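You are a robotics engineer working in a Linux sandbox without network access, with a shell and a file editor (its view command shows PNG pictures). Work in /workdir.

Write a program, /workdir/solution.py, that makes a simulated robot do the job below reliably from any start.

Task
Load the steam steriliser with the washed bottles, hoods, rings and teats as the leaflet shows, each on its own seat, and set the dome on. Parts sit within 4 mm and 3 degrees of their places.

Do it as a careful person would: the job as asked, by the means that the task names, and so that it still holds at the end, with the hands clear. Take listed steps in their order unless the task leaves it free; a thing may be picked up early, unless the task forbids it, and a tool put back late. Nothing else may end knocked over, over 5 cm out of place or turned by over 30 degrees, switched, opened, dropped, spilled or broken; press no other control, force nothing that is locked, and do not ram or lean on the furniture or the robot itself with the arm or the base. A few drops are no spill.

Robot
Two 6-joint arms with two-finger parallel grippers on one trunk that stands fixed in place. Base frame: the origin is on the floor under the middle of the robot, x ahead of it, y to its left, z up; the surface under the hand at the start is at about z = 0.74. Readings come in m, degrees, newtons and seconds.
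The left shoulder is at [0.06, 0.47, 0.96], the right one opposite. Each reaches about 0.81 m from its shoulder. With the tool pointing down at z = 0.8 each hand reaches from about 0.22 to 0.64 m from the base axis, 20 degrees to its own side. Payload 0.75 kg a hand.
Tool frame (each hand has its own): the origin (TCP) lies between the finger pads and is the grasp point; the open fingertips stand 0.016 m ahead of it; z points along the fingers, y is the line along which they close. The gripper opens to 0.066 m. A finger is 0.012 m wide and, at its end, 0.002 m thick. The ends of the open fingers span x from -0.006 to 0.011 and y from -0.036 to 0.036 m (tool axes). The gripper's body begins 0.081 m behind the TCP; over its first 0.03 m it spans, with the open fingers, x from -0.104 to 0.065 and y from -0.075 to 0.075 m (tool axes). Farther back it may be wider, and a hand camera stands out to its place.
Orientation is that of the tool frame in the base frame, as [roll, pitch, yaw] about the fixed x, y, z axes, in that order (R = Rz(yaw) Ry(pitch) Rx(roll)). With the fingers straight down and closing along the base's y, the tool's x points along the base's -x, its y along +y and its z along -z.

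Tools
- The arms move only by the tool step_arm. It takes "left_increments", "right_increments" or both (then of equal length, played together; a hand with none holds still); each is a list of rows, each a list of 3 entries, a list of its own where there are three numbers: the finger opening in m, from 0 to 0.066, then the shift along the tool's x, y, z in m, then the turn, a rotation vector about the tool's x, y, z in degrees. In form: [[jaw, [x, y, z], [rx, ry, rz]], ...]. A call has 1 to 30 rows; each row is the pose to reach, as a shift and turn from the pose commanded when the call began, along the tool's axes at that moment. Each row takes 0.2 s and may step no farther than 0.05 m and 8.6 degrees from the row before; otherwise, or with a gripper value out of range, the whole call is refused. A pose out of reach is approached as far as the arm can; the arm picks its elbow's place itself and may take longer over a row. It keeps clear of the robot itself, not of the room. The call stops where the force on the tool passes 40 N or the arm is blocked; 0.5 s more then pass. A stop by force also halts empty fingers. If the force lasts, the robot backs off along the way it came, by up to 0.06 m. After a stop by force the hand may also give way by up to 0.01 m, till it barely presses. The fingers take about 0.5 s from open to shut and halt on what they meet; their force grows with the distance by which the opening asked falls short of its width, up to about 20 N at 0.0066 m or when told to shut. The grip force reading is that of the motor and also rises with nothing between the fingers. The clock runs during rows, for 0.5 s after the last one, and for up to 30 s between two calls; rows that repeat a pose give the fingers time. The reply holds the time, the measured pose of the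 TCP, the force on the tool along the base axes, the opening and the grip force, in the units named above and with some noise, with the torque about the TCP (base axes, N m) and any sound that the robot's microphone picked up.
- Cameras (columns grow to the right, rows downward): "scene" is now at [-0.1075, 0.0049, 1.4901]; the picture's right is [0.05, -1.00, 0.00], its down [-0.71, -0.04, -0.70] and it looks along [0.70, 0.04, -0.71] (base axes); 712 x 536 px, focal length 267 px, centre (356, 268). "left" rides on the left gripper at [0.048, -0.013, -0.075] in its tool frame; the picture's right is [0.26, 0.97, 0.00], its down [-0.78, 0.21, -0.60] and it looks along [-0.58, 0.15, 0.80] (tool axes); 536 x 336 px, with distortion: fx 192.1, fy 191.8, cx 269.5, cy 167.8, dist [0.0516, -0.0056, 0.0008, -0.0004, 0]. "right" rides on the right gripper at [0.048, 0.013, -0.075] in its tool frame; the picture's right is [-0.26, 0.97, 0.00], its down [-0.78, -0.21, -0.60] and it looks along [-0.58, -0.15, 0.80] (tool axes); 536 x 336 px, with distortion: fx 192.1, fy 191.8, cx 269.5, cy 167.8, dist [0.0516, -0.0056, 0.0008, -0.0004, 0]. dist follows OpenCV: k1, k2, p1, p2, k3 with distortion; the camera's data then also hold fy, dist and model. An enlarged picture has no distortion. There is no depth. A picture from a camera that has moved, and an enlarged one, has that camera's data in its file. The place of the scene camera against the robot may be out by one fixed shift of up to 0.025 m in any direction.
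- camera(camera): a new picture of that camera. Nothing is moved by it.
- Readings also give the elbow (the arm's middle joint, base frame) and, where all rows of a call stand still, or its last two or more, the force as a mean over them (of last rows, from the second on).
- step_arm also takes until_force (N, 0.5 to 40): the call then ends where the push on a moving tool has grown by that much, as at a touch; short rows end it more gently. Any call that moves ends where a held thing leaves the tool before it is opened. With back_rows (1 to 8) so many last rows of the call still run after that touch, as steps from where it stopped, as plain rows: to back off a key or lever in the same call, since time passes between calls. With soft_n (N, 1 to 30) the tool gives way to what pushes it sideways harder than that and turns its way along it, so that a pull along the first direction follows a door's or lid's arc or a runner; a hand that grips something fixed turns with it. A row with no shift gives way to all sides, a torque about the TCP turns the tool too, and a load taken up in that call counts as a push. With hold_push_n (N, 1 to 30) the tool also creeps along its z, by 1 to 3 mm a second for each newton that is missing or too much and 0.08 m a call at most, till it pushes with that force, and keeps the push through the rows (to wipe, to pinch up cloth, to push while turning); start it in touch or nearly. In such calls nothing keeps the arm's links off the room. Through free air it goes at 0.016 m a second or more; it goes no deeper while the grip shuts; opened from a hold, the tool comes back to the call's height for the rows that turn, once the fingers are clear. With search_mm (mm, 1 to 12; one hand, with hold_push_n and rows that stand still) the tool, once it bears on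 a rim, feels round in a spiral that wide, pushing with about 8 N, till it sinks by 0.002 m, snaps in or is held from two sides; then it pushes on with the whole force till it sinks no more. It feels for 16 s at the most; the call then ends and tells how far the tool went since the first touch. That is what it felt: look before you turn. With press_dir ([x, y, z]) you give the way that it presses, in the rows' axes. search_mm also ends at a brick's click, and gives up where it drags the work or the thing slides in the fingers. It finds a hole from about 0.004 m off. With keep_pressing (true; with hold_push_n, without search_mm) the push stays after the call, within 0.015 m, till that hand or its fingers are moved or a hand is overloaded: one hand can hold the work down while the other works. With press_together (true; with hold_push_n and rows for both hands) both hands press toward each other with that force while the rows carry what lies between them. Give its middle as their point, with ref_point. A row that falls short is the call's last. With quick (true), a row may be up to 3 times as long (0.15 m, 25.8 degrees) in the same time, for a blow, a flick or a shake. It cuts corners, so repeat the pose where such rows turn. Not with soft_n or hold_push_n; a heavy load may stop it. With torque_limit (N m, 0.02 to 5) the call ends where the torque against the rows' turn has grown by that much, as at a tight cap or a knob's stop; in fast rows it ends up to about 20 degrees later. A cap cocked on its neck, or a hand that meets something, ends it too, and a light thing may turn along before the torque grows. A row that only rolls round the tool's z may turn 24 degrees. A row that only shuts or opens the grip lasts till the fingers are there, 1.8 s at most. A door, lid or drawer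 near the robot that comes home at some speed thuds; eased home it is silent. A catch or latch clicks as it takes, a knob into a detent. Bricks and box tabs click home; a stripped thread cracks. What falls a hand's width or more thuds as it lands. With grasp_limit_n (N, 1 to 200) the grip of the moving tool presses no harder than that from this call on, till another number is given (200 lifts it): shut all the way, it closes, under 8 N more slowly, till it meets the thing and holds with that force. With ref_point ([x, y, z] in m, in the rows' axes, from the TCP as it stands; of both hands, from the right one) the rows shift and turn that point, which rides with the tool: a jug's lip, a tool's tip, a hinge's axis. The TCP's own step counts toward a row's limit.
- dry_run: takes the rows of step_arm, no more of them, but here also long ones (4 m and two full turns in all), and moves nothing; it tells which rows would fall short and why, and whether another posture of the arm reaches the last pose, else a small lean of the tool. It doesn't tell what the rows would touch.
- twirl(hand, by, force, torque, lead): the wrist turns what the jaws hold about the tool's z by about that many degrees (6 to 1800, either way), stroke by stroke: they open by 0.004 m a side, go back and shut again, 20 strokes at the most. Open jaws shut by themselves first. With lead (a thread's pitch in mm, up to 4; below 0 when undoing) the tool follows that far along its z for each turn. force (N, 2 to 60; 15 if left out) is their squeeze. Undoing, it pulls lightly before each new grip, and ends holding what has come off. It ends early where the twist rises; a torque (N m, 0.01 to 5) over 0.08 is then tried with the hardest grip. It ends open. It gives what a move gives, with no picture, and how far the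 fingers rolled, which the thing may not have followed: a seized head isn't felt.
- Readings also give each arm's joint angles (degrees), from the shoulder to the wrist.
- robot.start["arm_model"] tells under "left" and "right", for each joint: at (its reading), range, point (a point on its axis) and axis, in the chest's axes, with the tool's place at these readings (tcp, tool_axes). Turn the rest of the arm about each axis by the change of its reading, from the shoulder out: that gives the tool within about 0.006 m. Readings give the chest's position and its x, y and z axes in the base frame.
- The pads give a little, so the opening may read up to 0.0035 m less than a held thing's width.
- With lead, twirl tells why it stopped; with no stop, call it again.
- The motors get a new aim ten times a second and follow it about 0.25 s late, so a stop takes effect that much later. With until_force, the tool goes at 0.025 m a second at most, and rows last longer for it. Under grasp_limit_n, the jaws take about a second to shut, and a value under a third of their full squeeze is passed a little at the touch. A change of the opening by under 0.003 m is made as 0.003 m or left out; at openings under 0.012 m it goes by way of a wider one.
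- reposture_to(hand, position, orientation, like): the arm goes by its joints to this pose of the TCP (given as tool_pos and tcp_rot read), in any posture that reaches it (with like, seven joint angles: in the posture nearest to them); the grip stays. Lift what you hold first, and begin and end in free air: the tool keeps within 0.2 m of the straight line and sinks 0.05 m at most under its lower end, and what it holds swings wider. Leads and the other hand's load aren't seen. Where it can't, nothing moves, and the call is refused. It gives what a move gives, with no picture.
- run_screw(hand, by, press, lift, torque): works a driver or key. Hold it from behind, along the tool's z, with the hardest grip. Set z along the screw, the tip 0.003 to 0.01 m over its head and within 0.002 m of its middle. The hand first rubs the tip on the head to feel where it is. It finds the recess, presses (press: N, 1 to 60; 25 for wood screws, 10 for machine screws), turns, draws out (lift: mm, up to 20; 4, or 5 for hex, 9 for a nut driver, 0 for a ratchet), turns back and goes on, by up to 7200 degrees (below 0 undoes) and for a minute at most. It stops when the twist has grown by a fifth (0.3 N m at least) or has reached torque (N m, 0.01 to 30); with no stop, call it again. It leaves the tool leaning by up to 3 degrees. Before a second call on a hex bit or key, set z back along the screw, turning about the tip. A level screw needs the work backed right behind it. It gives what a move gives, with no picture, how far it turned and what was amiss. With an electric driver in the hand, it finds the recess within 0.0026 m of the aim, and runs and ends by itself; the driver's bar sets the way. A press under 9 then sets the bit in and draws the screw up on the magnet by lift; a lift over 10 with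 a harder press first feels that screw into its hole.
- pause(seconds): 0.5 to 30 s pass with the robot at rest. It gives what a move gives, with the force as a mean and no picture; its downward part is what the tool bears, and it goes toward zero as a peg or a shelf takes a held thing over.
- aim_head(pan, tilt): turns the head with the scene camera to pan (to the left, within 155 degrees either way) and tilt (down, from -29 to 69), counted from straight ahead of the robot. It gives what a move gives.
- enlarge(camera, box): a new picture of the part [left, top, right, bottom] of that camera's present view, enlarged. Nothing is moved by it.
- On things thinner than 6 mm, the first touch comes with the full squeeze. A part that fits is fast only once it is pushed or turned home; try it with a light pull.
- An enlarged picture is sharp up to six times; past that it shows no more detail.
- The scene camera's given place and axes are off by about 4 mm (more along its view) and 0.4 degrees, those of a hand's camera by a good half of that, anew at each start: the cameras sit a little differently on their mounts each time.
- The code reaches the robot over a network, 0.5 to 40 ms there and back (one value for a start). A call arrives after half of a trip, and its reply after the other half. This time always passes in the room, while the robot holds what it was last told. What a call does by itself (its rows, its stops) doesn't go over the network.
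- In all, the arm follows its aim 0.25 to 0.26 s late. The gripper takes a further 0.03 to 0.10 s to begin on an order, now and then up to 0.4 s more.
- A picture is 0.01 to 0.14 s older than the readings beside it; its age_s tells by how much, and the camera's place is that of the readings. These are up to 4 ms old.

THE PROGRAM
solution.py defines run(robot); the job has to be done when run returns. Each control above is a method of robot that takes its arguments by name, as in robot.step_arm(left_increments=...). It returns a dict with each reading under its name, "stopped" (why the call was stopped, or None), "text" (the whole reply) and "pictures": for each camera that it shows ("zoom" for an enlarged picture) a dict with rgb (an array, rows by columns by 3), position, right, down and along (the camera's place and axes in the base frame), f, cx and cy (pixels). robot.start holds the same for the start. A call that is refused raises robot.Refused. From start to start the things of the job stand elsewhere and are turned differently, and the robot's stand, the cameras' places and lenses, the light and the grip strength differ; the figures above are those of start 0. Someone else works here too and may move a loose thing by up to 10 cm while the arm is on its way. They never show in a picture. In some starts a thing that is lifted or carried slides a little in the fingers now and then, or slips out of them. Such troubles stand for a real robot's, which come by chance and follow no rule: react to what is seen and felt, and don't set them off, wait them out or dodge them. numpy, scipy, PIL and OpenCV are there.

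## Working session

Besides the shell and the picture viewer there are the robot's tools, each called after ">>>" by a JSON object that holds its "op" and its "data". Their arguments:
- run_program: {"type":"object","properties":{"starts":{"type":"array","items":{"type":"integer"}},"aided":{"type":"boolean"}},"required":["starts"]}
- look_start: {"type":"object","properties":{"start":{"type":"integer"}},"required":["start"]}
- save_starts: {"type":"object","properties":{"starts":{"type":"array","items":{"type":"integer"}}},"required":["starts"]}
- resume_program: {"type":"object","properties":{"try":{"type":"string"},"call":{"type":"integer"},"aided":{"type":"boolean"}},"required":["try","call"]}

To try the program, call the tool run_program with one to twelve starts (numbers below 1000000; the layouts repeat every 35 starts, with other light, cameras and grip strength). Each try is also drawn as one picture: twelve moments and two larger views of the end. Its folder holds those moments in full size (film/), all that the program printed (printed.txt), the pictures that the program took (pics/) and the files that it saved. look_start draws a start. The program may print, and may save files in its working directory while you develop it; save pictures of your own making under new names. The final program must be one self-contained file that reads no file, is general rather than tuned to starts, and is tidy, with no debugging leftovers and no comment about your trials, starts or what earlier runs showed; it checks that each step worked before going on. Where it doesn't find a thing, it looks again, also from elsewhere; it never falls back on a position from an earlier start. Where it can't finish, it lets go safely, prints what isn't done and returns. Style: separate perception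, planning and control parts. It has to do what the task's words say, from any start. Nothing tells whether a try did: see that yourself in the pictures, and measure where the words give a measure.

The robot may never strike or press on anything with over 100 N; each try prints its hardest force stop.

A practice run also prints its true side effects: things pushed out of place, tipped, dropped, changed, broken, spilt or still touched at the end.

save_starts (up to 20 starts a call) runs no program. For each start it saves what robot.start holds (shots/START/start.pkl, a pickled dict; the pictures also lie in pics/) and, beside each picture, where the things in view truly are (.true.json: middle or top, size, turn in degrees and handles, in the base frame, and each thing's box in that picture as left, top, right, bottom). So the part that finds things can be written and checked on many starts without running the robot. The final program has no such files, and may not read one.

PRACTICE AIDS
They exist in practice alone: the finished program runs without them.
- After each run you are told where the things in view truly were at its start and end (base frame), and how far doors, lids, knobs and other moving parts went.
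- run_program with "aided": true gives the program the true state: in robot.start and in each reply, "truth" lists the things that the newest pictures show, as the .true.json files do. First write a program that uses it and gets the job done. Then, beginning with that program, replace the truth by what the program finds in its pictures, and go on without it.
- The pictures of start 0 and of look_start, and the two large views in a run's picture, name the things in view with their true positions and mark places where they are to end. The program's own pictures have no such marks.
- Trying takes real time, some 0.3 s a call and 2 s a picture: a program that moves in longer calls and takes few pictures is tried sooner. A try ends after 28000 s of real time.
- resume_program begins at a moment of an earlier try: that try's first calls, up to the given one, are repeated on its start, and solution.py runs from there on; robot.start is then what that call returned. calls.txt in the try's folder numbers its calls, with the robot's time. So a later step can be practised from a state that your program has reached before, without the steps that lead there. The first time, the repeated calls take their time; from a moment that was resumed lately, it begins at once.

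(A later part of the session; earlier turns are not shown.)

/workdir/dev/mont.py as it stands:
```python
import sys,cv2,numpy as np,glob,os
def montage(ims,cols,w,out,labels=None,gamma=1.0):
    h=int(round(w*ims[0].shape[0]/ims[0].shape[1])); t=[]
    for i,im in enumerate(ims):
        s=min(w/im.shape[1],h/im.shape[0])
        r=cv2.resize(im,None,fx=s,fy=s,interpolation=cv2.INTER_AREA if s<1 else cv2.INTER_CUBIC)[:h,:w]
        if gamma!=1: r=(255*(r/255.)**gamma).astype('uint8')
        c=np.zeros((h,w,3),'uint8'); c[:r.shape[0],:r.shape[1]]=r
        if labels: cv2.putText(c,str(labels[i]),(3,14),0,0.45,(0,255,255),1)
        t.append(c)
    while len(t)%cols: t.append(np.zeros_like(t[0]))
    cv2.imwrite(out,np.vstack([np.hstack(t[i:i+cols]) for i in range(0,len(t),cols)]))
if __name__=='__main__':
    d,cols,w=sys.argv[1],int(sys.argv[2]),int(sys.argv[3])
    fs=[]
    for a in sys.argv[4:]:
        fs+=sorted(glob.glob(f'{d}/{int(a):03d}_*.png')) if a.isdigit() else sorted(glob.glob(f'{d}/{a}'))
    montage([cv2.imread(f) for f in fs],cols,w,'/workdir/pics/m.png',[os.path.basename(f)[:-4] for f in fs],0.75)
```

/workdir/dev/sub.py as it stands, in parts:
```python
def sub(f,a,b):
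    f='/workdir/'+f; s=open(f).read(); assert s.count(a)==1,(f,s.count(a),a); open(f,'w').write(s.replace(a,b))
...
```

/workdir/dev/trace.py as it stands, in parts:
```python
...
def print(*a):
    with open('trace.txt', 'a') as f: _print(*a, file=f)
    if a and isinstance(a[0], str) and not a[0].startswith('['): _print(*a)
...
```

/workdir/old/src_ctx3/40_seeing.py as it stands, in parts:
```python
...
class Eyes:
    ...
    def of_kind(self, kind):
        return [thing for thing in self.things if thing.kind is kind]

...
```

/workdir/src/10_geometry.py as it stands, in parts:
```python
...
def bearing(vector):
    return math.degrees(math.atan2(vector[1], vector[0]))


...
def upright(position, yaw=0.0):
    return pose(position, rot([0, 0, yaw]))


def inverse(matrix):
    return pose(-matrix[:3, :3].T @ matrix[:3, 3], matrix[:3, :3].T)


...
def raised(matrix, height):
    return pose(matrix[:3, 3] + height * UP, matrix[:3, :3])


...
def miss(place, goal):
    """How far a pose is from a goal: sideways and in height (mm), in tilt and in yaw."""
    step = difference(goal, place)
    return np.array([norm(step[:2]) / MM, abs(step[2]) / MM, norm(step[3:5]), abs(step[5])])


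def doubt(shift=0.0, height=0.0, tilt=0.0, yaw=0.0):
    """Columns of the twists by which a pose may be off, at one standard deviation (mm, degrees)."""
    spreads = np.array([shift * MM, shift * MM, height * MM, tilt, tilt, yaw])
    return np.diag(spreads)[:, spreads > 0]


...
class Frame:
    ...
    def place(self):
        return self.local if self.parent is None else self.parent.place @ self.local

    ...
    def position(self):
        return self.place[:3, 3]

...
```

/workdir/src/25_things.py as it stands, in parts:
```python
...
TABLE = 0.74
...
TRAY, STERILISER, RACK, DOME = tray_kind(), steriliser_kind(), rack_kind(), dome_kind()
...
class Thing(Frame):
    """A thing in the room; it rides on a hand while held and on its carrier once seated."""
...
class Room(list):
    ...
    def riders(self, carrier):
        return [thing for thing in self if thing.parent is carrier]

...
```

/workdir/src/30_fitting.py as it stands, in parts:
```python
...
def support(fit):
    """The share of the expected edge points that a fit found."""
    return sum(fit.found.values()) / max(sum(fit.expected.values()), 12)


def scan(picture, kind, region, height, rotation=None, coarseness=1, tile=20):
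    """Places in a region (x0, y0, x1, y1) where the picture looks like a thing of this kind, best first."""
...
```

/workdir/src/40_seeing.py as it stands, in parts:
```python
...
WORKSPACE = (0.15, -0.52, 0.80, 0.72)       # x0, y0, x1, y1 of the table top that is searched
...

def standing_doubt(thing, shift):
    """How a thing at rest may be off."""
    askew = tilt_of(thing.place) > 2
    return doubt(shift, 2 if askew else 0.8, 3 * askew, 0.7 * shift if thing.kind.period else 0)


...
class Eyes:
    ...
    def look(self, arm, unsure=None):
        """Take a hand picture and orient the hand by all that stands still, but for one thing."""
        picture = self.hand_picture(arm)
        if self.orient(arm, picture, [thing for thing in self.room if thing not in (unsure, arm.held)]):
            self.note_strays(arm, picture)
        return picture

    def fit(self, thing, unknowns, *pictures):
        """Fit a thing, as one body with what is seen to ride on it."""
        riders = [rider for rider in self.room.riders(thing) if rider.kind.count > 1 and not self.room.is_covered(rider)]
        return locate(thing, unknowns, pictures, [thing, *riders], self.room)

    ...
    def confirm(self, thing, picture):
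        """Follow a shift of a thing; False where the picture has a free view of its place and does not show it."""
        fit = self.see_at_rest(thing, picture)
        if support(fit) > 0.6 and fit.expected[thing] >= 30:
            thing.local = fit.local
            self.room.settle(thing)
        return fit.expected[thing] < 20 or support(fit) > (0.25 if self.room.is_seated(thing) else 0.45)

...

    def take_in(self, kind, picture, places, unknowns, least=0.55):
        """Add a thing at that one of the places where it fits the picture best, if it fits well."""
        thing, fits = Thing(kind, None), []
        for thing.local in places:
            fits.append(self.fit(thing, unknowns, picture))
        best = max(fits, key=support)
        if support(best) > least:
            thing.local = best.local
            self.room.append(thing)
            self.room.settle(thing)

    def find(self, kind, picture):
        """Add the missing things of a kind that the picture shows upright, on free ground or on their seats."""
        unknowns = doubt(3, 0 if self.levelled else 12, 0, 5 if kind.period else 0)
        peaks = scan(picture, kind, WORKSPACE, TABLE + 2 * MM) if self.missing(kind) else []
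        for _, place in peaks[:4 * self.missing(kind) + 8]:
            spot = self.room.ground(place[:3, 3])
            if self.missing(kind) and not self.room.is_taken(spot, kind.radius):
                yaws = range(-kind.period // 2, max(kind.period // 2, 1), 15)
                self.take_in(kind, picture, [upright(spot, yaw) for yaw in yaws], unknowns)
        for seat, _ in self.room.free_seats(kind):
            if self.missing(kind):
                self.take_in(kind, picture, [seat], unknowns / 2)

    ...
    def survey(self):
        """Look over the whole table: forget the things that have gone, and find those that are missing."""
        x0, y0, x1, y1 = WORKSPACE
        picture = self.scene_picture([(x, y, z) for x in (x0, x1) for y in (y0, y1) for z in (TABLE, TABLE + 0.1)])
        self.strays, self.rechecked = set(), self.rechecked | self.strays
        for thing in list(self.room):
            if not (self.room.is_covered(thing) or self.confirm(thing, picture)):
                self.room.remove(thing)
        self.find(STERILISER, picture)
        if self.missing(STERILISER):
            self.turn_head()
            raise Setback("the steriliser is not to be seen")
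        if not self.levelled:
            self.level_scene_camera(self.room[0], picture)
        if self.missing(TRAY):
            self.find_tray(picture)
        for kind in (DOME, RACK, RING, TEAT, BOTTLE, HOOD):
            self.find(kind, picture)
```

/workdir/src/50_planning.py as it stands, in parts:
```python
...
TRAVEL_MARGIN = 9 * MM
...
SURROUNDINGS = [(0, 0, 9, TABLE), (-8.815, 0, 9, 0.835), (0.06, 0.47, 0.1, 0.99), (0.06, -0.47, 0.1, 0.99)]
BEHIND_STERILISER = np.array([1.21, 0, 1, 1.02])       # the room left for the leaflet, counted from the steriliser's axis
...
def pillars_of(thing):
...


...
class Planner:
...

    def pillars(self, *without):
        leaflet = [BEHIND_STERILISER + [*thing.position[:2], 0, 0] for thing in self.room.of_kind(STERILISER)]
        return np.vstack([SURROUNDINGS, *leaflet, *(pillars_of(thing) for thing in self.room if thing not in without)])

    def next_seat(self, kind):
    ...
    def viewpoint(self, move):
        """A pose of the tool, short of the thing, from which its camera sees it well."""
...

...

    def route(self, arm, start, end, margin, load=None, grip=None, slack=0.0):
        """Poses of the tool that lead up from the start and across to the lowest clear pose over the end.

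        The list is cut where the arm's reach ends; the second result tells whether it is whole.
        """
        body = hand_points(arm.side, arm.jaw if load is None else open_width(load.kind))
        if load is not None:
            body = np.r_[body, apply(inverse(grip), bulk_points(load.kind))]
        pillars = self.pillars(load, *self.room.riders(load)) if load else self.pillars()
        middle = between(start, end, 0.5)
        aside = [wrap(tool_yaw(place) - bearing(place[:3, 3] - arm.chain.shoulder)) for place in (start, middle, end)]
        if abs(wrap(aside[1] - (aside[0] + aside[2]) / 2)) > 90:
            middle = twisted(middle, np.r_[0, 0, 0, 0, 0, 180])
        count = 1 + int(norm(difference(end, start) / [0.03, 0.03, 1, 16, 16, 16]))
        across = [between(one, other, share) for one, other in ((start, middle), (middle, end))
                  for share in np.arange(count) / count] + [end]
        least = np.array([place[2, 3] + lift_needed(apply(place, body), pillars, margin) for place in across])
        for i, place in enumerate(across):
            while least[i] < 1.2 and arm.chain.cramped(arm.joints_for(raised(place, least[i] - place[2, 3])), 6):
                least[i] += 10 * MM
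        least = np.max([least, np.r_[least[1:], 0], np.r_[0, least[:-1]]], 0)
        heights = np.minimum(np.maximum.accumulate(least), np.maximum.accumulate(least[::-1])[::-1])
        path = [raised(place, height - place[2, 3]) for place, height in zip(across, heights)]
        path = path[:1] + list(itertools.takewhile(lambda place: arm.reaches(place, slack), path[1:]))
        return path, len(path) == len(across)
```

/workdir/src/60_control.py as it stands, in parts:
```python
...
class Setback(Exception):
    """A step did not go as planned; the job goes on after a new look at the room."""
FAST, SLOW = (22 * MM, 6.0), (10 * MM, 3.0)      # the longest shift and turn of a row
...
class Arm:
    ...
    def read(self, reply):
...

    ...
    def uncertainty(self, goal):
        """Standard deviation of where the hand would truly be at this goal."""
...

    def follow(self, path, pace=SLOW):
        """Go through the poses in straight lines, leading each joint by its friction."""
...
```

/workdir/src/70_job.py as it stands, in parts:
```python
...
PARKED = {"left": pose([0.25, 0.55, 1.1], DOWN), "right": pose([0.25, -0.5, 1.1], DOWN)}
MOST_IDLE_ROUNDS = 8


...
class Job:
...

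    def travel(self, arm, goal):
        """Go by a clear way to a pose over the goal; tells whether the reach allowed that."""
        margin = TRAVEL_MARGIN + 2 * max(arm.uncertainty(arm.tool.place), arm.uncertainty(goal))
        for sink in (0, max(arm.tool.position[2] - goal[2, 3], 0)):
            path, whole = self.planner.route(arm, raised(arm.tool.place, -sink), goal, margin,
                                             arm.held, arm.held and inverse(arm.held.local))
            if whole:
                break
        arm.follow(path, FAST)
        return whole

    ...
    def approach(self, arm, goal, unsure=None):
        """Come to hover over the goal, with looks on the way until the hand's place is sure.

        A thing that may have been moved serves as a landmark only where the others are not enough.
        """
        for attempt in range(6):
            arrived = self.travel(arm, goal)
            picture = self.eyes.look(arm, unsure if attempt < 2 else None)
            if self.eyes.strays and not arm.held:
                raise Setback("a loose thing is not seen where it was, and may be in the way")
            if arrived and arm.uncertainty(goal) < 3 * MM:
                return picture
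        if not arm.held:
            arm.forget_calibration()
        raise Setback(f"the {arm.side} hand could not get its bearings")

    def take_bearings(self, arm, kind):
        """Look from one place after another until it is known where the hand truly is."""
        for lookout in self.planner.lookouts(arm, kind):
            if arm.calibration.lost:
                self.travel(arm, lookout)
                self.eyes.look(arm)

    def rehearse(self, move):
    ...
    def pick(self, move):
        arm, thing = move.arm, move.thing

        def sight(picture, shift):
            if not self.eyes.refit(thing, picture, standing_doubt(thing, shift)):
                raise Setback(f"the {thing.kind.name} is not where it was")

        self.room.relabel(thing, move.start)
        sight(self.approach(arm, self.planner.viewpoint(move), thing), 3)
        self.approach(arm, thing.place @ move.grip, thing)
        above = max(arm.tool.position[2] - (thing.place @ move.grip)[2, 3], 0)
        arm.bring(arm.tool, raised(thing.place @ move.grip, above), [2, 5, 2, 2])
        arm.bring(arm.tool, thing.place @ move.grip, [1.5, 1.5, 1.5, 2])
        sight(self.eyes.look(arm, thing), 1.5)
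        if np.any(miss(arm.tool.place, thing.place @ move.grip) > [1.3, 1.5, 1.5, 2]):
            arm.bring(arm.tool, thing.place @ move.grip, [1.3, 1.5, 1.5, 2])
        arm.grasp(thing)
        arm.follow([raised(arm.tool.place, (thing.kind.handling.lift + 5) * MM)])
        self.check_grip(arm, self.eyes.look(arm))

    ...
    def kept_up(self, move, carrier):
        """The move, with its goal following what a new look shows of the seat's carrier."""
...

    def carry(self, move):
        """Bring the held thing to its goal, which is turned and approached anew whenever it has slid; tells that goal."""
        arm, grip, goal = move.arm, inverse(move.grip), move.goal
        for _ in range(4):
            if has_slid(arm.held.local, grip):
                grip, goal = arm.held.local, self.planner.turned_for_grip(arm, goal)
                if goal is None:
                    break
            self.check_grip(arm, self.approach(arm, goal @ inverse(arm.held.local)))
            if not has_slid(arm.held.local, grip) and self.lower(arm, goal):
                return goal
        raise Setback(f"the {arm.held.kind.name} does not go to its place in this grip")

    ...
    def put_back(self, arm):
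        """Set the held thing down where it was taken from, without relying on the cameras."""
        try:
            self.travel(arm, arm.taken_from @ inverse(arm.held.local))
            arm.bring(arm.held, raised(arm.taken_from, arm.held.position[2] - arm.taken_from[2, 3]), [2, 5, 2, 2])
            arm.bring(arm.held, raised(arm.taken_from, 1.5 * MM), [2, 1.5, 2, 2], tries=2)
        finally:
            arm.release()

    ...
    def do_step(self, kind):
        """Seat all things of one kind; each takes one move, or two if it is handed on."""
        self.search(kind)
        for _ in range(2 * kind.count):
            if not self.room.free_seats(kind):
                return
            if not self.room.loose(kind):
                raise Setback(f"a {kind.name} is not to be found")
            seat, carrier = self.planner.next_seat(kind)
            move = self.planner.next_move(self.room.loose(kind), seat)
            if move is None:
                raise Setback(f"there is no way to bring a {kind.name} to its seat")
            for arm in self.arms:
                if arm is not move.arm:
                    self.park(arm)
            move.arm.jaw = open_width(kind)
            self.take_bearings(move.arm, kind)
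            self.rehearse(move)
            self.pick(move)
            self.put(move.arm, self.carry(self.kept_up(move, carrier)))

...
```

```bash
cd /workdir && awk '/PICK dome/{f=1} f' runs/028_start52/trace.txt | cut -c1-200 | head -60; ls runs/028_start52/film runs/028_start54/film | head -40
```

```text
[522 684s] PICK dome right tilt 44 yaws 40 60 (0.490 -0.319 0.740) -> (0.382 0.046 0.800)
[523 689s]   travel r True sigma 3.9 left (-0.2 -2.1 0.3 -0.7 -0.1 -0.5)
[524 689s]   orient r True sup 0.74 n 111 chi 0.4 (0.3 0.0 0.1 0.1 0.0 -0.1) sd (1.6 1.9 1.4 0.2 0.3 0.3)
[524 689s]   refit dome   True sup 0.91 n 191 chi 0.6 (0.2 -0.3 0.5 0.0 0.0 0.0) sd (0.4 0.3 0.4)
[525 691s]   travel r True sigma 2.7 left (0.9 -2.0 -38.6 -0.8 -0.4 -0.0)
[526 691s]   orient r True sup 0.78 n 220 chi 0.7 (-0.2 -0.5 -0.3 0.1 0.1 -0.2) sd (0.6 1.2 0.7 0.1 0.1 0.1)
[527 693s]   bring 1 calls, z 221.2 left (-0.7 1.2 1.3 0.2 0.1 0.1) F [-4.1, -1.4, 0.5] jaw 44.5
[529 696s]   bring 2 calls, z 183.0 left (0.2 -0.5 -0.3 0.4 0.0 -0.3) F [5.5, 2.0, -2.9] jaw 44.5
[530 696s]   orient r True sup 0.64 n 132 chi 0.5 (0.1 -0.1 0.0 -0.0 -0.0 -0.1) sd (0.7 1.2 0.6 0.1 0.2 0.1)
[530 696s]   refit dome   True sup 0.99 n 129 chi 0.8 (-0.9 -0.2 -0.4 0.0 0.0 0.0) sd (0.2 0.2 0.1)
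[531 697s]   jaw 0 {'grasp_limit_n': 200} -> 0.0312 20.0
[532 702s] SETBACK the right arm was stopped: stopped in row 20 (right hand): the held thing left the tool; the commanded pose is now the measured one
Setback: the right arm was stopped: stopped in row 20 (right hand): the held thing left the tool; the commanded pose is now the measured one.
[533 704s]   jaw 0.044 {} -> 0.0445 0.0
[534 708s]   travel r True sigma 3.1 left (0.0 4.3 -0.4 1.2 0.7 1.5)
[540 708s] SURVEY 20 ste 0.78/0.78 0.0|tra 0.92/0.91 0.0|rac* 0.76/0.77 0.1|rin* 0.88/0.85 0.1|rin* 0.85/0.80 0.1|rin* 0.84/0.84 0.1|rin* 0.85/0.86 0.1|tea* 0.76/0.77 0.1|tea* 0.79/0.80 0.0|tea* 0.84/
[540 708s] PICK dome right tilt 44 yaws 40 60 (0.571 -0.287 0.740) -> (0.382 0.046 0.800)
[541 714s]   travel r True sigma 1.8 left (-1.9 1.9 -6.7 0.5 0.2 0.2)
[542 714s]   orient r True sup 0.71 n 80 chi 0.6 (-0.3 0.1 0.2 0.1 0.0 0.1) sd (1.2 1.6 1.3 0.2 0.2 0.2)
[542 714s]   refit dome   True sup 0.93 n 195 chi 0.7 (-0.3 -0.7 0.5 0.0 0.0 0.0) sd (0.4 0.3 0.4)
[543 717s]   travel r True sigma 1.8 left (-1.0 -1.6 -34.7 0.4 0.1 -0.2)
[544 717s]   orient r True sup 0.94 n 58 chi 0.3 (-0.2 -0.1 -0.2 -0.0 0.0 -0.0) sd (1.1 1.6 1.2 0.1 0.2 0.1)
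[545 718s]   bring 1 calls, z 217.5 left (-0.4 0.3 -0.6 -0.2 0.1 0.0) F [7.0, 2.9, -1.6] jaw 44.5
[546 720s]   bring 1 calls, z 183.0 left (-0.4 1.1 -1.3 -0.1 0.0 0.4) F [0.5, -0.3, 2.9] jaw 44.5
[547 720s]   orient r True sup 0.82 n 40 chi 0.2 (0.1 -0.0 0.1 0.0 -0.0 -0.0) sd (1.1 1.6 1.3 0.2 0.2 0.1)
[547 720s]   refit dome   True sup 0.98 n 128 chi 0.4 (-0.2 0.2 -0.3 0.0 0.0 0.0) sd (0.2 0.2 0.1)
[548 721s]   bring 1 calls, z 182.7 left (0.1 -0.4 0.6 0.0 0.0 -0.1) F [0.2, 0.4, 2.4] jaw 44.5
[549 722s]   jaw 0 {'grasp_limit_n': 200} -> 0.0309 20.2
[551 727s]   orient r False sup 0.12 n 6 chi 0.3 (0.1 -0.0 0.1 0.0 -0.0 -0.0) sd (1.4 1.8 1.4 0.2 0.2 0.2)
[552 727s]   refit dome held scene True sup 0.96 n 240 chi 1.4 (0.4 0.1 0.2 -0.0 -0.0 0.3) sd (0.1 0.2 0.2 3.1 0.2 3.2)
[552 727s]   inhand dome True  sup 0.94 chi 1.0 (-0.9 -0.0 1.6 0.0 -0.5 -0.0) sup 0.94 chi 0.1 (-1.0 -0.0 1.8 -0.0 -0.5 -0.0) n 106 sq 1.000
[553 727s]   carrier ste 0.78/0.79 0.0 (-0.0 -0.0 0.0 0.0 0.0 -0.0)
[555 735s]   travel r True sigma 1.3 left (-0.7 -0.7 -153.1 0.9 0.4 0.2)
[556 735s]   orient r False sup 0.32 n 31 chi 0.1 (0.1 -0.0 -0.0 -0.0 -0.0 -0.0) sd (1.3 1.5 1.4 0.1 0.2 0.2)
[557 735s]   refit dome held scene True sup 0.82 n 191 chi 0.6 (0.0 0.1 -0.1 -0.0 -0.0 -0.3) sd (0.2 0.2 0.2 3.1 0.2 3.2)
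[557 735s]   inhand dome True  sup 0.93 chi 0.9 (0.3 0.4 -0.3 -0.0 -0.0 0.0) sup 0.94 chi 0.3 (0.4 0.4 -0.5 0.0 -0.1 0.1) n 106 sq 1.000
[557 735s] PUT dome  grip error (-1.6 0.6 0.7 -0.1 -0.5 0.1)
[558 736s]   bring 1 calls, z 213.2 left (0.2 0.6 2.7 0.4 -0.0 -0.2) F [6.6, 12.9, 3.1] jaw 30.9
[559 738s]   bring 1 calls, z 220.2 left (0.9 -0.3 -0.6 0.2 -0.2 -0.1) F [-4.8, -8.5, -8.4] jaw 30.9
[560 738s]   orient r True sup 0.52 n 49 chi 0.2 (-0.0 -0.1 -0.2 -0.0 0.0 0.0) sd (1.3 1.5 1.4 0.1 0.2 0.2)
[561 738s]   refit dome held scene True sup 0.80 n 188 chi 1.1 (-0.4 0.1 -0.3 -0.0 0.1 -0.5) sd (0.2 0.2 0.2 3.1 0.2 3.2)
[561 738s]   inhand dome True  sup 0.95 chi 0.4 (0.0 -0.1 -0.2 0.0 -0.0 -0.0) sup 0.95 chi 0.1 (0.1 -0.1 -0.3 -0.0 -0.1 -0.0) n 106 sq 1.000
[564 742s]   bring 3 calls, z 170.2 left (-0.0 0.6 -0.1 0.1 -0.0 0.1) F [1.2, 2.0, -4.9] jaw 30.9
[565 742s]   orient r True sup 0.50 n 88 chi 0.3 (-0.0 -0.0 0.1 0.0 0.0 -0.1) sd (0.8 0.7 1.0 0.1 0.2 0.2)
[566 742s]   refit dome held scene True sup 0.83 n 191 chi 0.4 (0.1 -0.0 -0.1 -0.0 -0.0 -0.2) sd (0.2 0.2 0.2 3.1 0.3 3.2)
[566 742s]   inhand dome True  sup 0.87 chi 0.4 (-0.4 -0.2 0.2 -0.0 -0.1 -0.0) sup 0.87 chi 0.2 (-0.4 -0.2 0.2 -0.1 -0.1 -0.1) n 106 sq 1.000
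[568 746s]   bring 2 calls, z 156.2 left (-0.6 0.3 -0.3 -0.1 0.0 0.1) F [5.5, 9.5, -0.2] jaw 30.9
[569 746s]   orient r True sup 0.60 n 143 chi 0.4 (0.1 0.1 -0.2 -0.0 -0.0 -0.0) sd (0.6 0.5 0.8 0.1 0.1 0.1)
[570 746s]   refit dome held scene True sup 0.81 n 177 chi 0.3 (0.0 -0.3 -0.0 -0.1 -0.0 -0.2) sd (0.2 0.2 0.3 3.2 0.3 3.2)
[570 746s]   inhand dome True  sup 0.72 chi 0.2 (-0.1 0.2 -0.0 -0.1 -0.0 0.1) sup 0.72 chi 0.1 (-0.1 0.2 -0.0 -0.1 -0.0 0.0) n 97 sq 1.000
[571 748s]   bring 1 calls, z 112.2 left (-0.1 -1.0 -0.8 -0.4 0.0 0.1) F [-1.0, -0.6, 0.4] jaw 30.9
[572 748s]   orient r True sup 0.58 n 259 chi 0.3 (0.0 0.1 -0.1 -0.0 0.0 -0.0) sd (0.3 0.3 0.3 0.1 0.1 0.1)
[573 748s]   refit dome held scene True sup 0.85 n 127 chi 0.2 (0.5 -0.3 0.0 -0.1 -0.2 -0.1) sd (0.3 0.3 0.3 3.3 0.4 3.3)
[573 748s]   inhand dome True  sup 0.98 chi 0.3 (-0.0 0.5 -0.0 -0.2 -0.0 0.1) sup 0.98 chi 0.2 (0.5 1.6 -0.6 -0.5 0.1 0.4) n 46 sq 1.000
[577 754s]   bring 4 calls, z 72.2 left (0.4 -0.4 -0.3 -0.1 -0.1 -0.0) F [-2.1, -3.6, -1.3] jaw 30.9
[578 754s]   orient r True sup 0.55 n 334 chi 0.4 (0.1 0.1 -0.1 -0.0 -0.0 0.0) sd (0.2 0.2 0.1 0.1 0.1 0.1)
[579 754s]   refit dome held scene True sup 0.66 n 101 chi 0.3 (0.6 0.1 -0.0 -0.0 -0.2 -0.2) sd (0.3 0.3 0.3 3.3 0.4 3.3)
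[579 754s]   inhand dome True  sup 0.98 chi 0.4 (0.0 0.7 -0.0 -0.2 -0.0 0.2) sup 0.98 chi 0.2 (0.6 1.6 -0.7 -0.4 0.2 0.4) n 46 sq 1.000
[581 757s]   bring 2 calls, z 62.2 left (-0.1 -0.2 0.7 0.1 -0.1 -0.1) F [1.2, 2.2, -4.2] jaw 30.9
[582 757s]   orient r True sup 0.45 n 284 chi 0.8 (-0.1 0.0 0.3 0.0 -0.0 0.0) sd (0.2 0.2 0.1 0.1 0.1 0.1)
runs/028_start52/film:
00_0s.png
01_39s.png
02_81s.png
03_106s.png
04_135s.png
05_171s.png
06_250s.png
07_309s.png
08_388s.png
09_494s.png
10_682s.png
11_767s.png

runs/028_start54/film:
00_0s.png
01_40s.png
02_80s.png
03_108s.png
04_140s.png
05_184s.png
06_256s.png
07_320s.png
08_397s.png
09_494s.png
10_656s.png
11_787s.png
```

```bash
cd /workdir && for d in runs/02[3-8]_start*; do awk -v d=$d '/PICK/{k=$4} /orient . False/{print d, k, $0}' $d/trace.txt; done | cut -c1-120 | awk '{print $1,$2,$3,$6,$9,$11,$13}' | column -c 200 | head -60
```

```text
bash: column: command not found
```

```bash
cd /workdir && python3 - <<'E'
import pickle
L,st=pickle.load(open('runs/028_start52/log.pkl','rb'))
for e in L:
    if e[0]=='call' and e[1] in (531,532,533):
        print(e[1],e[2]); print('\n'.join(l for l in e[4]['text'].splitlines() if not l.startswith('left') and 'joint' not in l and 'elbow' not in l and 'chest' not in l)[:700])
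        if e[1]==532: print([[round(x*1000) for x in r[1]] for r in e[3]['right_increments']])
E
for d in runs/02[3-8]_start*; do awk -v d=$d '/PICK/{k=$4; ph="pick"} / jaw 0 /{ph="lift"} /carrier/{ph="hover"} /PUT/{ph="down"} /orient . False/{print k, ph}' $d/trace.txt; done | sort | uniq -c
```

```text
531 step_arm
clock: 697.2
right_tool_pos: [0.4795, -0.307, 0.919]
right_tcp_rot: [-179.4, 42.2, -138.3]
right_wrist_force: [6.5, 1.4, -0.2]
right_mean force: [6.11, 1.43, -0.49]
right_torque: [0.0, 0.04, 0.15]
right_opening: 0.0312
right_finger_force: 20.0
head pan, tilt: [4.2, 50.5]
532 step_arm
clock: 702.0
right_tool_pos: [0.4819, -0.3136, 1.0748]
right_tcp_rot: [-177.9, 42.1, -139.3]
right_wrist_force: [-0.5, 0.2, 0.3]
right_torque: [-0.05, -0.01, -0.01]
right_opening: 0.0
right_finger_force: 15.9
head pan, tilt: [4.2, 50.5]
heard: thud
stopped in row 20 (right hand): the held thing left the tool; the commanded pose is now the measured one
[[-7, -1, -3], [-10, -1, -7], [-15, -2, -12], [-22, -2, -20], [-29, -1, -27], [-35, -2, -34], [-41, -2, -41], [-48, -3, -49], [-54, -4, -56], [-61, -5, -63], [-67, -5, -71], [-74, -6, -78], [-80, -7, -86], [-87, -7, -93], [-93, -8, -100], [-99, -8, -108], [-104, -9, -113], [-107, -9, -117], [-109, -9, -119], [-109, -9, -119]]
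533 step_arm
clock: 703.5
right_tool_pos: [0.482, -0.3143, 1.0746]
right_tcp_rot: [-177.9, 41.9, -139.5]
right_wrist_force: [0.2, 0.5, 0.4]
right_mean force: [0.24, 0.02, 0.5]
right_torque: [0.0, 0.12, 0.05]
right_opening: 0.0445
right_finger_force: 0.0
head pan, tilt: [4.2, 50.5]
      1 bottle pick
     53 dome down
     22 dome hover
     29 dome lift
     38 dome pick
     48 hood pick
     63 rack down
     14 rack hover
      1 rack pick
      2 ring down
      2 ring lift
      2 ring pick
      5 teat down
      3 teat lift
      2 teat pick
```

View /workdir/runs/028_start52/s540.jpg

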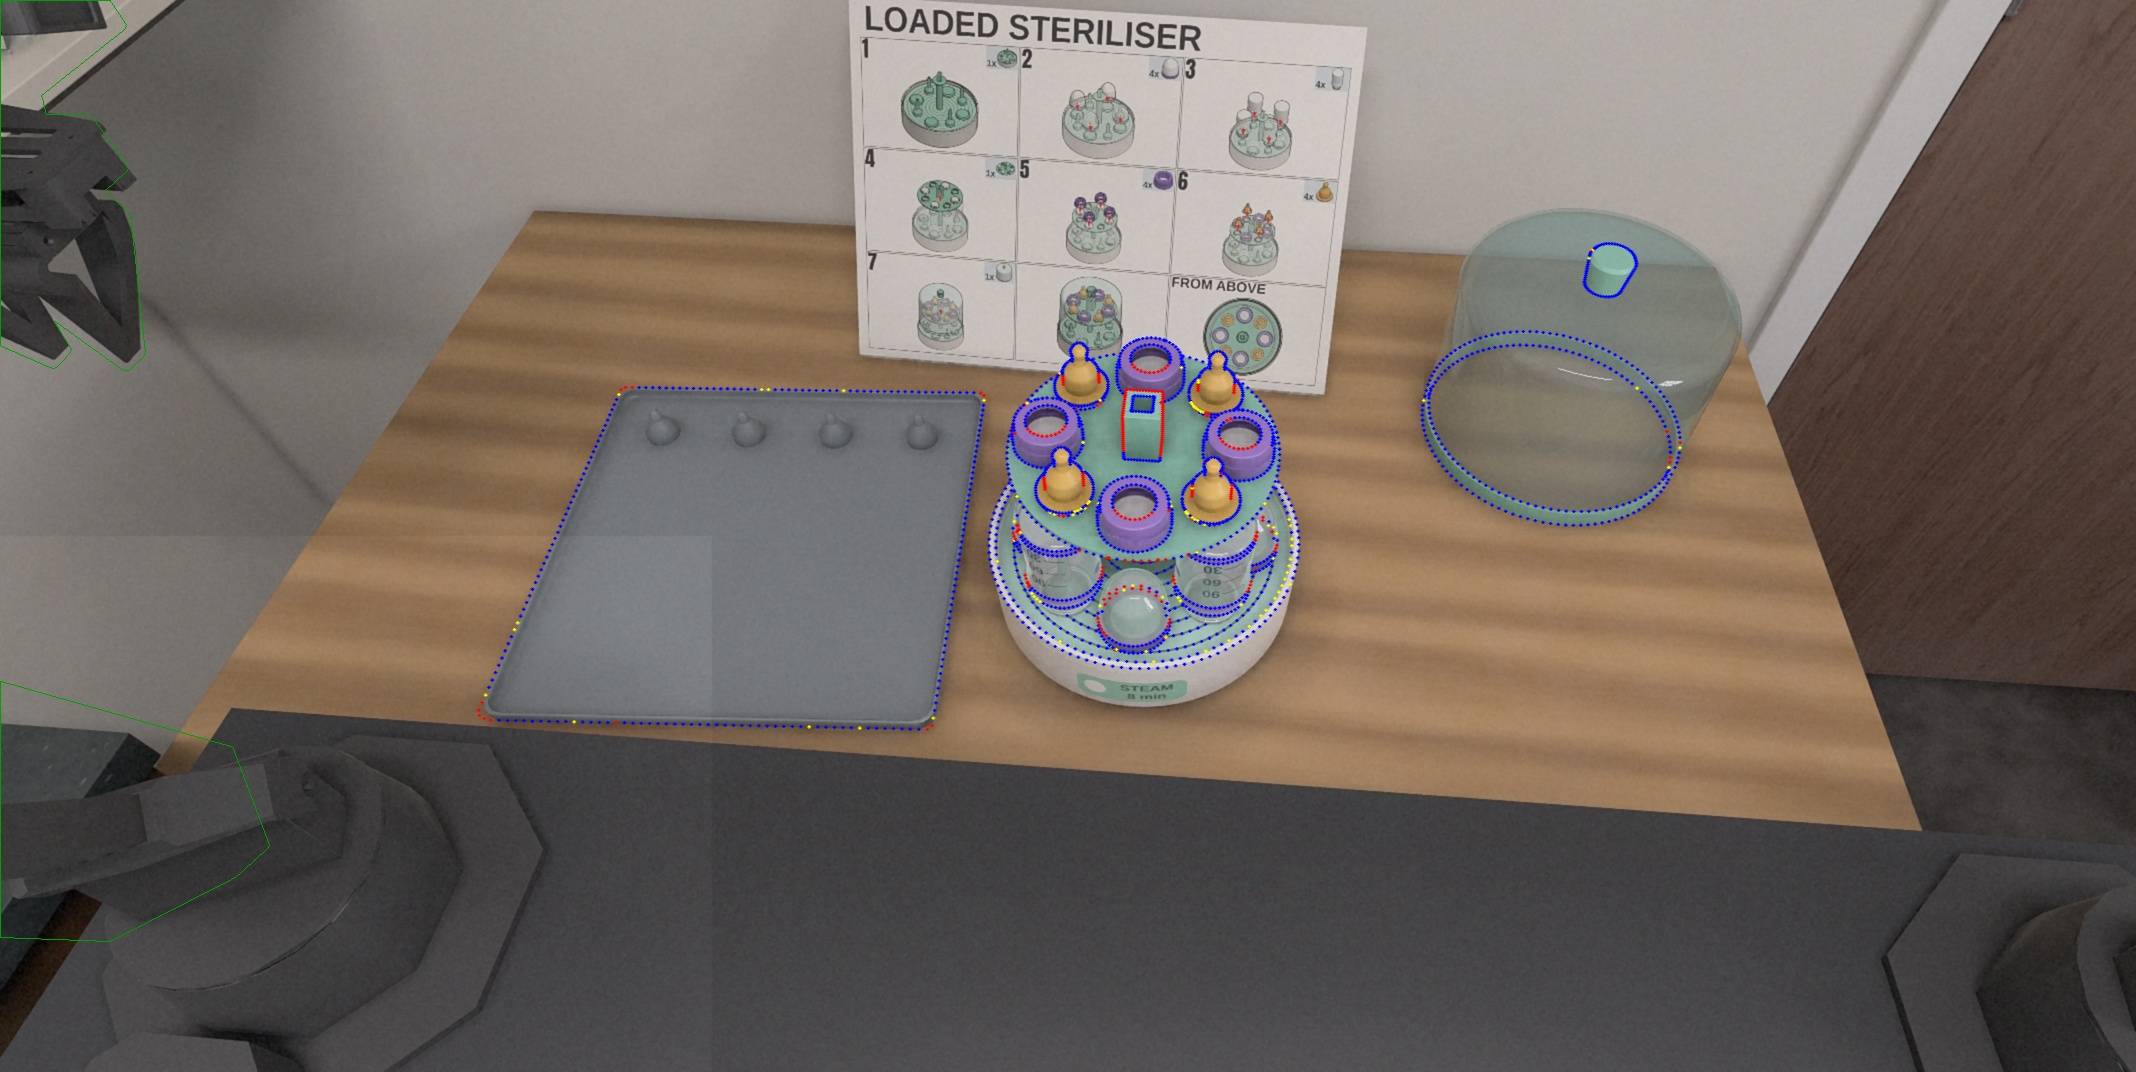

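```bash
cd /workdir && cp -r src old/src_ctx8b && python3 - <<'E'
exec(open('/workdir/dev/sub.py').read())
# planning: leeway
sub('src/50_planning.py','''    def pillars(self, *without):
        leaflet = [BEHIND_STERILISER + [*thing.position[:2], 0, 0] for thing in self.room.of_kind(STERILISER)]
        return np.vstack([SURROUNDINGS, *leaflet, *(pillars_of(thing) for thing in self.room if thing not in without)])
''','''    def pillars(self, *without, leeway=0.0):
        """All that must be kept clear of, with each thing widened by the leeway."""
        leaflet = [BEHIND_STERILISER + [*thing.position[:2], 0, 0] for thing in self.room.of_kind(STERILISER)]
        things = [pillars_of(thing) + [0, 0, leeway, 0] for thing in self.room if thing not in without]
        return np.vstack([SURROUNDINGS, *leaflet, *things])
''')
sub('src/50_planning.py','def route(self, arm, start, end, margin, load=None, grip=None, slack=0.0):','def route(self, arm, start, end, margin, load=None, grip=None, slack=0.0, leeway=0.0):')
sub('src/50_planning.py','''        pillars = self.pillars(load, *self.room.riders(load)) if load else self.pillars()
''','''        pillars = self.pillars(load, *(self.room.riders(load) if load else ()), leeway=leeway)
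''')
# job
sub('src/70_job.py','MOST_IDLE_ROUNDS = 8\n','LEEWAY = 0.1        # how far someone else may move a thing while a hand is on its way\nMOST_IDLE_ROUNDS = 8\n')
s=open('src/70_job.py').read()
a=s.index('    def travel(self'); b=s.index('            if arrived and arm.uncertainty(goal)')
s=s[:a]+'''    def travel(self, arm, goal, leeway=0.0):
        """Go by a clear way to a pose over the goal; tells whether the reach allowed that.

        As far as the reach allows, the way is so high that it stays clear if things are moved by the leeway.
        """
        margin = TRAVEL_MARGIN + 2 * max(arm.uncertainty(arm.tool.place), arm.uncertainty(goal))
        above = max(arm.tool.position[2] - goal[2, 3], 0)
        for play, sink in dict.fromkeys([(leeway, 0), (leeway / 2, 0), (0, 0), (0, above)]):
            path, whole = self.planner.route(arm, raised(arm.tool.place, -sink), goal, margin,
                                             arm.held, arm.held and inverse(arm.held.local), leeway=play)
            if whole:
                break
        arm.follow(path, FAST)
        return whole

    def park(self, arm):
        if miss(arm.tool.place, PARKED[arm.side])[0] > 50:
            self.travel(arm, PARKED[arm.side], LEEWAY)

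    def look_round(self, arm, unsure):
        """Take a hand picture; an empty hand, which is to go down among loose things, stops if one of them has gone."""
        picture = self.eyes.look(arm, unsure)
        if self.eyes.strays and not arm.held:
            raise Setback("a loose thing is not seen where it was, and may be in the way")
        return picture

    def approach(self, arm, goal, unsure=None):
        """Come to hover over the goal, with looks on the way until the hand's place is sure.

        A thing that may have been moved serves as a landmark only where the others are not enough.
        """
        for attempt in range(6):
            arrived = self.travel(arm, goal)
            picture = self.look_round(arm, unsure if attempt < 2 else None)
'''+s[b:]
open('src/70_job.py','w').write(s)
sub('src/70_job.py','''                self.travel(arm, lookout)
                self.eyes.look(arm)
''','''                self.travel(arm, lookout, LEEWAY)
                self.eyes.look(arm)
''')
sub('src/70_job.py','''                    self.travel(arm, lookout)
                    self.eyes.find''','''                    self.travel(arm, lookout, LEEWAY)
                    self.eyes.find''')
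sub('src/70_job.py','''        sight(self.approach(arm, self.planner.viewpoint(move), thing), 3)
''','''        viewpoint = self.planner.viewpoint(move)
        self.travel(arm, viewpoint, LEEWAY)
        self.look_round(arm, thing)
        sight(self.approach(arm, viewpoint, thing), 3)
''')
sub('src/70_job.py','''    def carry(self, move):
''','''    def come_over(self, move, carrier):
        """Take the held thing well over its goal; tells the move as it stands after looks at the carrier before and after."""
        move = self.kept_up(move, carrier)
        self.travel(move.arm, move.goal @ move.grip, LEEWAY)
        return self.kept_up(move, carrier)

    def carry(self, move):
''')
sub('src/70_job.py','self.carry(self.kept_up(move, carrier))','self.carry(self.come_over(move, carrier))')
sub('src/70_job.py','self.travel(arm, arm.taken_from @ inverse(arm.held.local))','self.travel(arm, arm.taken_from @ inverse(arm.held.local), LEEWAY)')
# seeing
sub('src/40_seeing.py','''    def take_in(self, kind, picture, places, unknowns, least=0.55):
        """Add a thing at that one of the places where it fits the picture best, if it fits well."""
        thing, fits = Thing(kind, None), []
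        for thing.local in places:
            fits.append(self.fit(thing, unknowns, picture))
        best = max(fits, key=support)
        if support(best) > least:
            thing.local = best.local
            self.room.append(thing)
''','''    def try_places(self, thing, picture, places, unknowns):
        """Move a thing to that one of the places where it fits the picture best; tells how well it fits."""
        fits = []
        for thing.local in places:
            fits.append(self.fit(thing, unknowns, picture))
        best = max(fits, key=support)
        thing.local = best.local
        return support(best)

    def catch_up(self, carrier, picture):
        """Move a carrier that has gone, with all that rides on it, to where the picture shows it best."""
        spots = [carrier.position, *(place[:3, 3] for _, place in scan(picture, carrier.kind, WORKSPACE, TABLE)[:4])]
        yaw = bearing(carrier.place[:3, 0])
        places = [upright(spot, yaw + turn) for spot in spots for turn in turns_of(carrier.kind)]
        self.try_places(carrier, picture, places, doubt(3, yaw=5))

    def take_in(self, kind, picture, places, unknowns, least=0.55):
        """Add a thing if it fits the picture well at one of the places."""
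        thing = Thing(kind, None)
        if self.try_places(thing, picture, places, unknowns) > least:
            self.room.append(thing)
''')
sub('src/40_seeing.py','''                yaws = range(-kind.period // 2, max(kind.period // 2, 1), 15)
                self.take_in(kind, picture, [upright(spot, yaw) for yaw in yaws], unknowns)
''','''                self.take_in(kind, picture, [upright(spot, yaw) for yaw in turns_of(kind)], unknowns)
''')
sub('src/40_seeing.py','''def standing_doubt(thing, shift):
''','''def turns_of(kind):
    """The turns from which fits must start to find a thing that is turned anyhow."""
    return range(-kind.period // 2, max(kind.period // 2, 1), 15)


def standing_doubt(thing, shift):
''')
sub('src/40_seeing.py','''        for thing in list(self.room):
            if not (self.room.is_covered''','''        for steriliser in self.room.of_kind(STERILISER):
            if not self.confirm(steriliser, picture):
                self.catch_up(steriliser, picture)
        for thing in list(self.room):
            if not (self.room.is_covered''')
E
python3 dev/build.py dev/hooks.py dev/trace.py && python3 -c "import solution" && awk '{ if (length($0)>128) print FILENAME": "FNR }' src/*.py; cat dev/drop.py; cat dev/common.py | head -60
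```

```text
1860 lines
# ---- development: let one part of each kind fall, to exercise the recovery
DROPS = {'hood': 1, 'bottle': 1, 'ring': 1, 'teat': 1, 'rack': 0}
@patch(Job, 'carry')
def _(old, self, move):
    arm, kind = move.arm, move.thing.kind
    if DROPS.get(kind.name):
        DROPS[kind.name] -= 1
        arm.follow([raised(arm.tool.place, max(0.002, 0.784 - arm.held.position[2]))])
        print(tag(), 'DROP', kind.name, arm.held.position)
        arm.set_jaw(WIDE_OPEN); arm.follow([raised(arm.tool.place, 0.07)]); arm.set_jaw(0.0)
        raise Setback('dropped for practice')
    return old(self, move)
import pickle,glob,json,sys,os,time
for _f in sorted(glob.glob('/workdir/src/*.py')): exec(open(_f).read())
exec(open('/workdir/dev/hooks.py').read().split('# ---- patches')[0])
sys.path.insert(0,'/workdir/dev')
from mont import montage
def load_run(run):
    run=glob.glob(f'/workdir/runs/{run}')[0]
    log,start=pickle.load(open(run+'/log.pkl','rb'))
    return run,log,start
def pic_data(run,entry):
    (c,d),=entry[4]['pictures'].items()
    f=glob.glob(f'{run}/pics/{entry[1]+1:03d}_{c}.*g')[0]
    return {**d,'rgb':cv2.imread(f)[:,:,::-1].copy()}
def mosaic(run,entries):
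    ds=[pic_data(run,e) for e in entries]
    cols=sum(d['cy']==ds[0]['cy'] for d in ds)
    return {**ds[0],'rgb':np.vstack([np.hstack([d['rgb'] for d in ds[i:i+cols]]) for i in range(0,len(ds),cols)])}
KINDS={k.name:k for k in (TRAY,STERILISER,RACK,DOME,HOOD,BOTTLE,RING,TEAT)}
def truth_things(truth):
    out=[]
    for t in truth:
        k=[k for n,k in KINDS.items() if n in t['name']][-1] if 'dome' not in t['name'] else DOME
        out.append(Thing(k,upright([*t['centre'][:2],TABLE+(k.count>1)*.004],t['yaw']+90 if k.period else 0)))
    return out
def ba(make,G,free,views,its=(5,3,2,2),spread_=None):
    """make(G)->list of shapes (one per thing in each view); views: (picture, things, frame, unknowns)"""
    for reach in its:
        H=np.eye(len(free))*.05; g=np.zeros(len(free)); keep=[]; st=[]
        base=make(G); alts=[make({**G,k:G[k]+1e-4}) for k in free]
        for pic,things,shown,frame,U in views:
            for t in things:
                if t.kind.name in base: t.shape=base[t.kind.name]
            A=np.eye(U.shape[1]); B=np.zeros((U.shape[1],len(free))); bp=np.zeros(U.shape[1]); home=frame.local
            for t in shown:
                o=Outline(pic,t,things)
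                if len(o)<5: continue
                off,sure=o.match(reach); eye=inverse(o.place())[:3,3]; Jp=[]
                for u in U.T:
                    frame.local=twisted(home,u*1e-4); Jp.append(np.sum((o.project()-o.pixels)*o.normals,1)/1e-4)
                frame.local=home; Jp=np.array(Jp).T; Jg=np.zeros((len(o),len(free)))
                if t.kind.name in base:
                    allp=t.shape.edges(eye).points; idx=[np.argmin(np.abs(allp-p).sum(1)) for p in o.points]
                    for i,a in enumerate(alts):
                        q=a[t.kind.name].edges(eye).points
                        if len(q)==len(allp): Jg[:,i]=np.sum((pic.project(apply(o.place(),q[idx]))-o.pixels)*o.normals,1)/1e-4
                w=sure**2/(1+(off/max(.6,reach/2))**2)**2
                A+=Jp.T@(w[:,None]*Jp); B+=Jp.T@(w[:,None]*Jg); bp+=Jp.T@(w*off); H+=Jg.T@(w[:,None]*Jg); g+=Jg.T@(w*off)
                st.append((np.sqrt((w*off**2).sum()/(w.sum()+1e-9)),((sure>.4)&(abs(off)<1.2)).mean()))
            Ai=np.linalg.inv(A); H-=B.T@Ai@B; g-=B.T@Ai@bp; keep.append((frame,U,Ai,B,bp))
        d=np.linalg.solve(H,g)
        for k,x in zip(free,d): G[k]+=x
        for frame,U,Ai,B,bp in keep: frame.local=twisted(frame.local,U@(Ai@(bp-B@d)))
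    print('rms,support',np.mean(st,0)); print(', '.join(f'{k}={G[k]:.2f}({s:.2f})' for k,s in zip(free,np.sqrt(np.diag(np.linalg.inv(H))))))
def pic_files(run,log):
    calls=[e for e in log if e[0]=='call' and e[2] in('camera','enlarge')]
    files=sorted((f for f in glob.glob(run+'/pics/*.png') if not os.path.basename(f).startswith('000')),key=lambda f:int(os.path.basename(f).split('_')[0]))
    return {c[1]:(c,f) for c,f in zip(calls,files)}
def data_of(entry):
    c,f=entry; (k,d),=c[4]['pictures'].items()
    return {**d,'rgb':cv2.imread(f)[:,:,::-1].copy()}
```

```bash
cd /workdir && cat dev/s2.py; sed -n 60,90p dev/common.py; ls runs/028_start52/pics | head -20; ls runs/028_start52/pics | wc -l
```

```text
exec(open('/workdir/dev/common.py').read())
class R: pass
class OffEyes(Eyes):
    def scene_picture(self, points):
        p=self.pic; p.camera=self.scene_camera; return p
for r in sys.argv[1:]:
    run,log,start=load_run(r); R.start=start
    st=[e for e in log if e[0]=='state' and e[2]=='survey']
    room=Room(); E=OffEyes(R,[],room); E.pic=scene_of(run,log,st[0][1],st[0][3]); old=things_of(st[0][3])
    t=time.time(); E.survey()
    print(r,len(room),'t %.1f'%(time.time()-t),'max diff %.1f mm'%(1000*max(min(norm(t.position-u.position) for u in old.of_kind(t.kind)) for t in room)))
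    return {**d,'rgb':cv2.imread(f)[:,:,::-1].copy()}
def restore(snap,entry):
    """things, tools, picture of a logged state"""
    side=entry[0][3]['camera']; tools={s:Frame(v[0].copy()) for s,v in snap['arms'].items()}
    things=[]
    for n,p,par in snap['things']:
        t=Thing(KINDS[n],p.copy())
        if par: t.attach(tools[par[0]])
        things.append(t)
    pic=Picture(data_of(entry),Frame(snap['arms'][side][1].copy(),tools[side]))
    for prism in finger_prisms(snap['arms'][side][3]): pic.cover(apply(tools[side].place,prism.reshape(-1,3)))
    return things,tools,pic
def scene_of(run,log,n,snap):
    P=pic_files(run,log); es=[]
    while n in P and P[n][0][2]=='enlarge': es.insert(0,P[n]); n-=1
    ds=[data_of(e) for e in es]
    cols=sum(d['cy']==ds[0]['cy'] for d in ds)
    d={**ds[0],'rgb':np.vstack([np.hstack([d['rgb'] for d in ds[i:i+cols]]) for i in range(0,len(ds),cols)])}
    return Picture(d,Frame(snap['scene'].copy()))
def things_of(snap): return Room(Thing(KINDS[n],p.copy()) for n,p,_ in snap['things'])
000_left.json
000_left.png
000_right.json
000_right.png
000_scene.json
000_scene.png
004_zoom.json
004_zoom.png
005_zoom.json
005_zoom.png
006_zoom.json
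006_zoom.png
007_zoom.json
007_zoom.png
008_zoom.json
008_zoom.png
009_zoom.json
009_zoom.png
012_left.json
012_left.png
494
```

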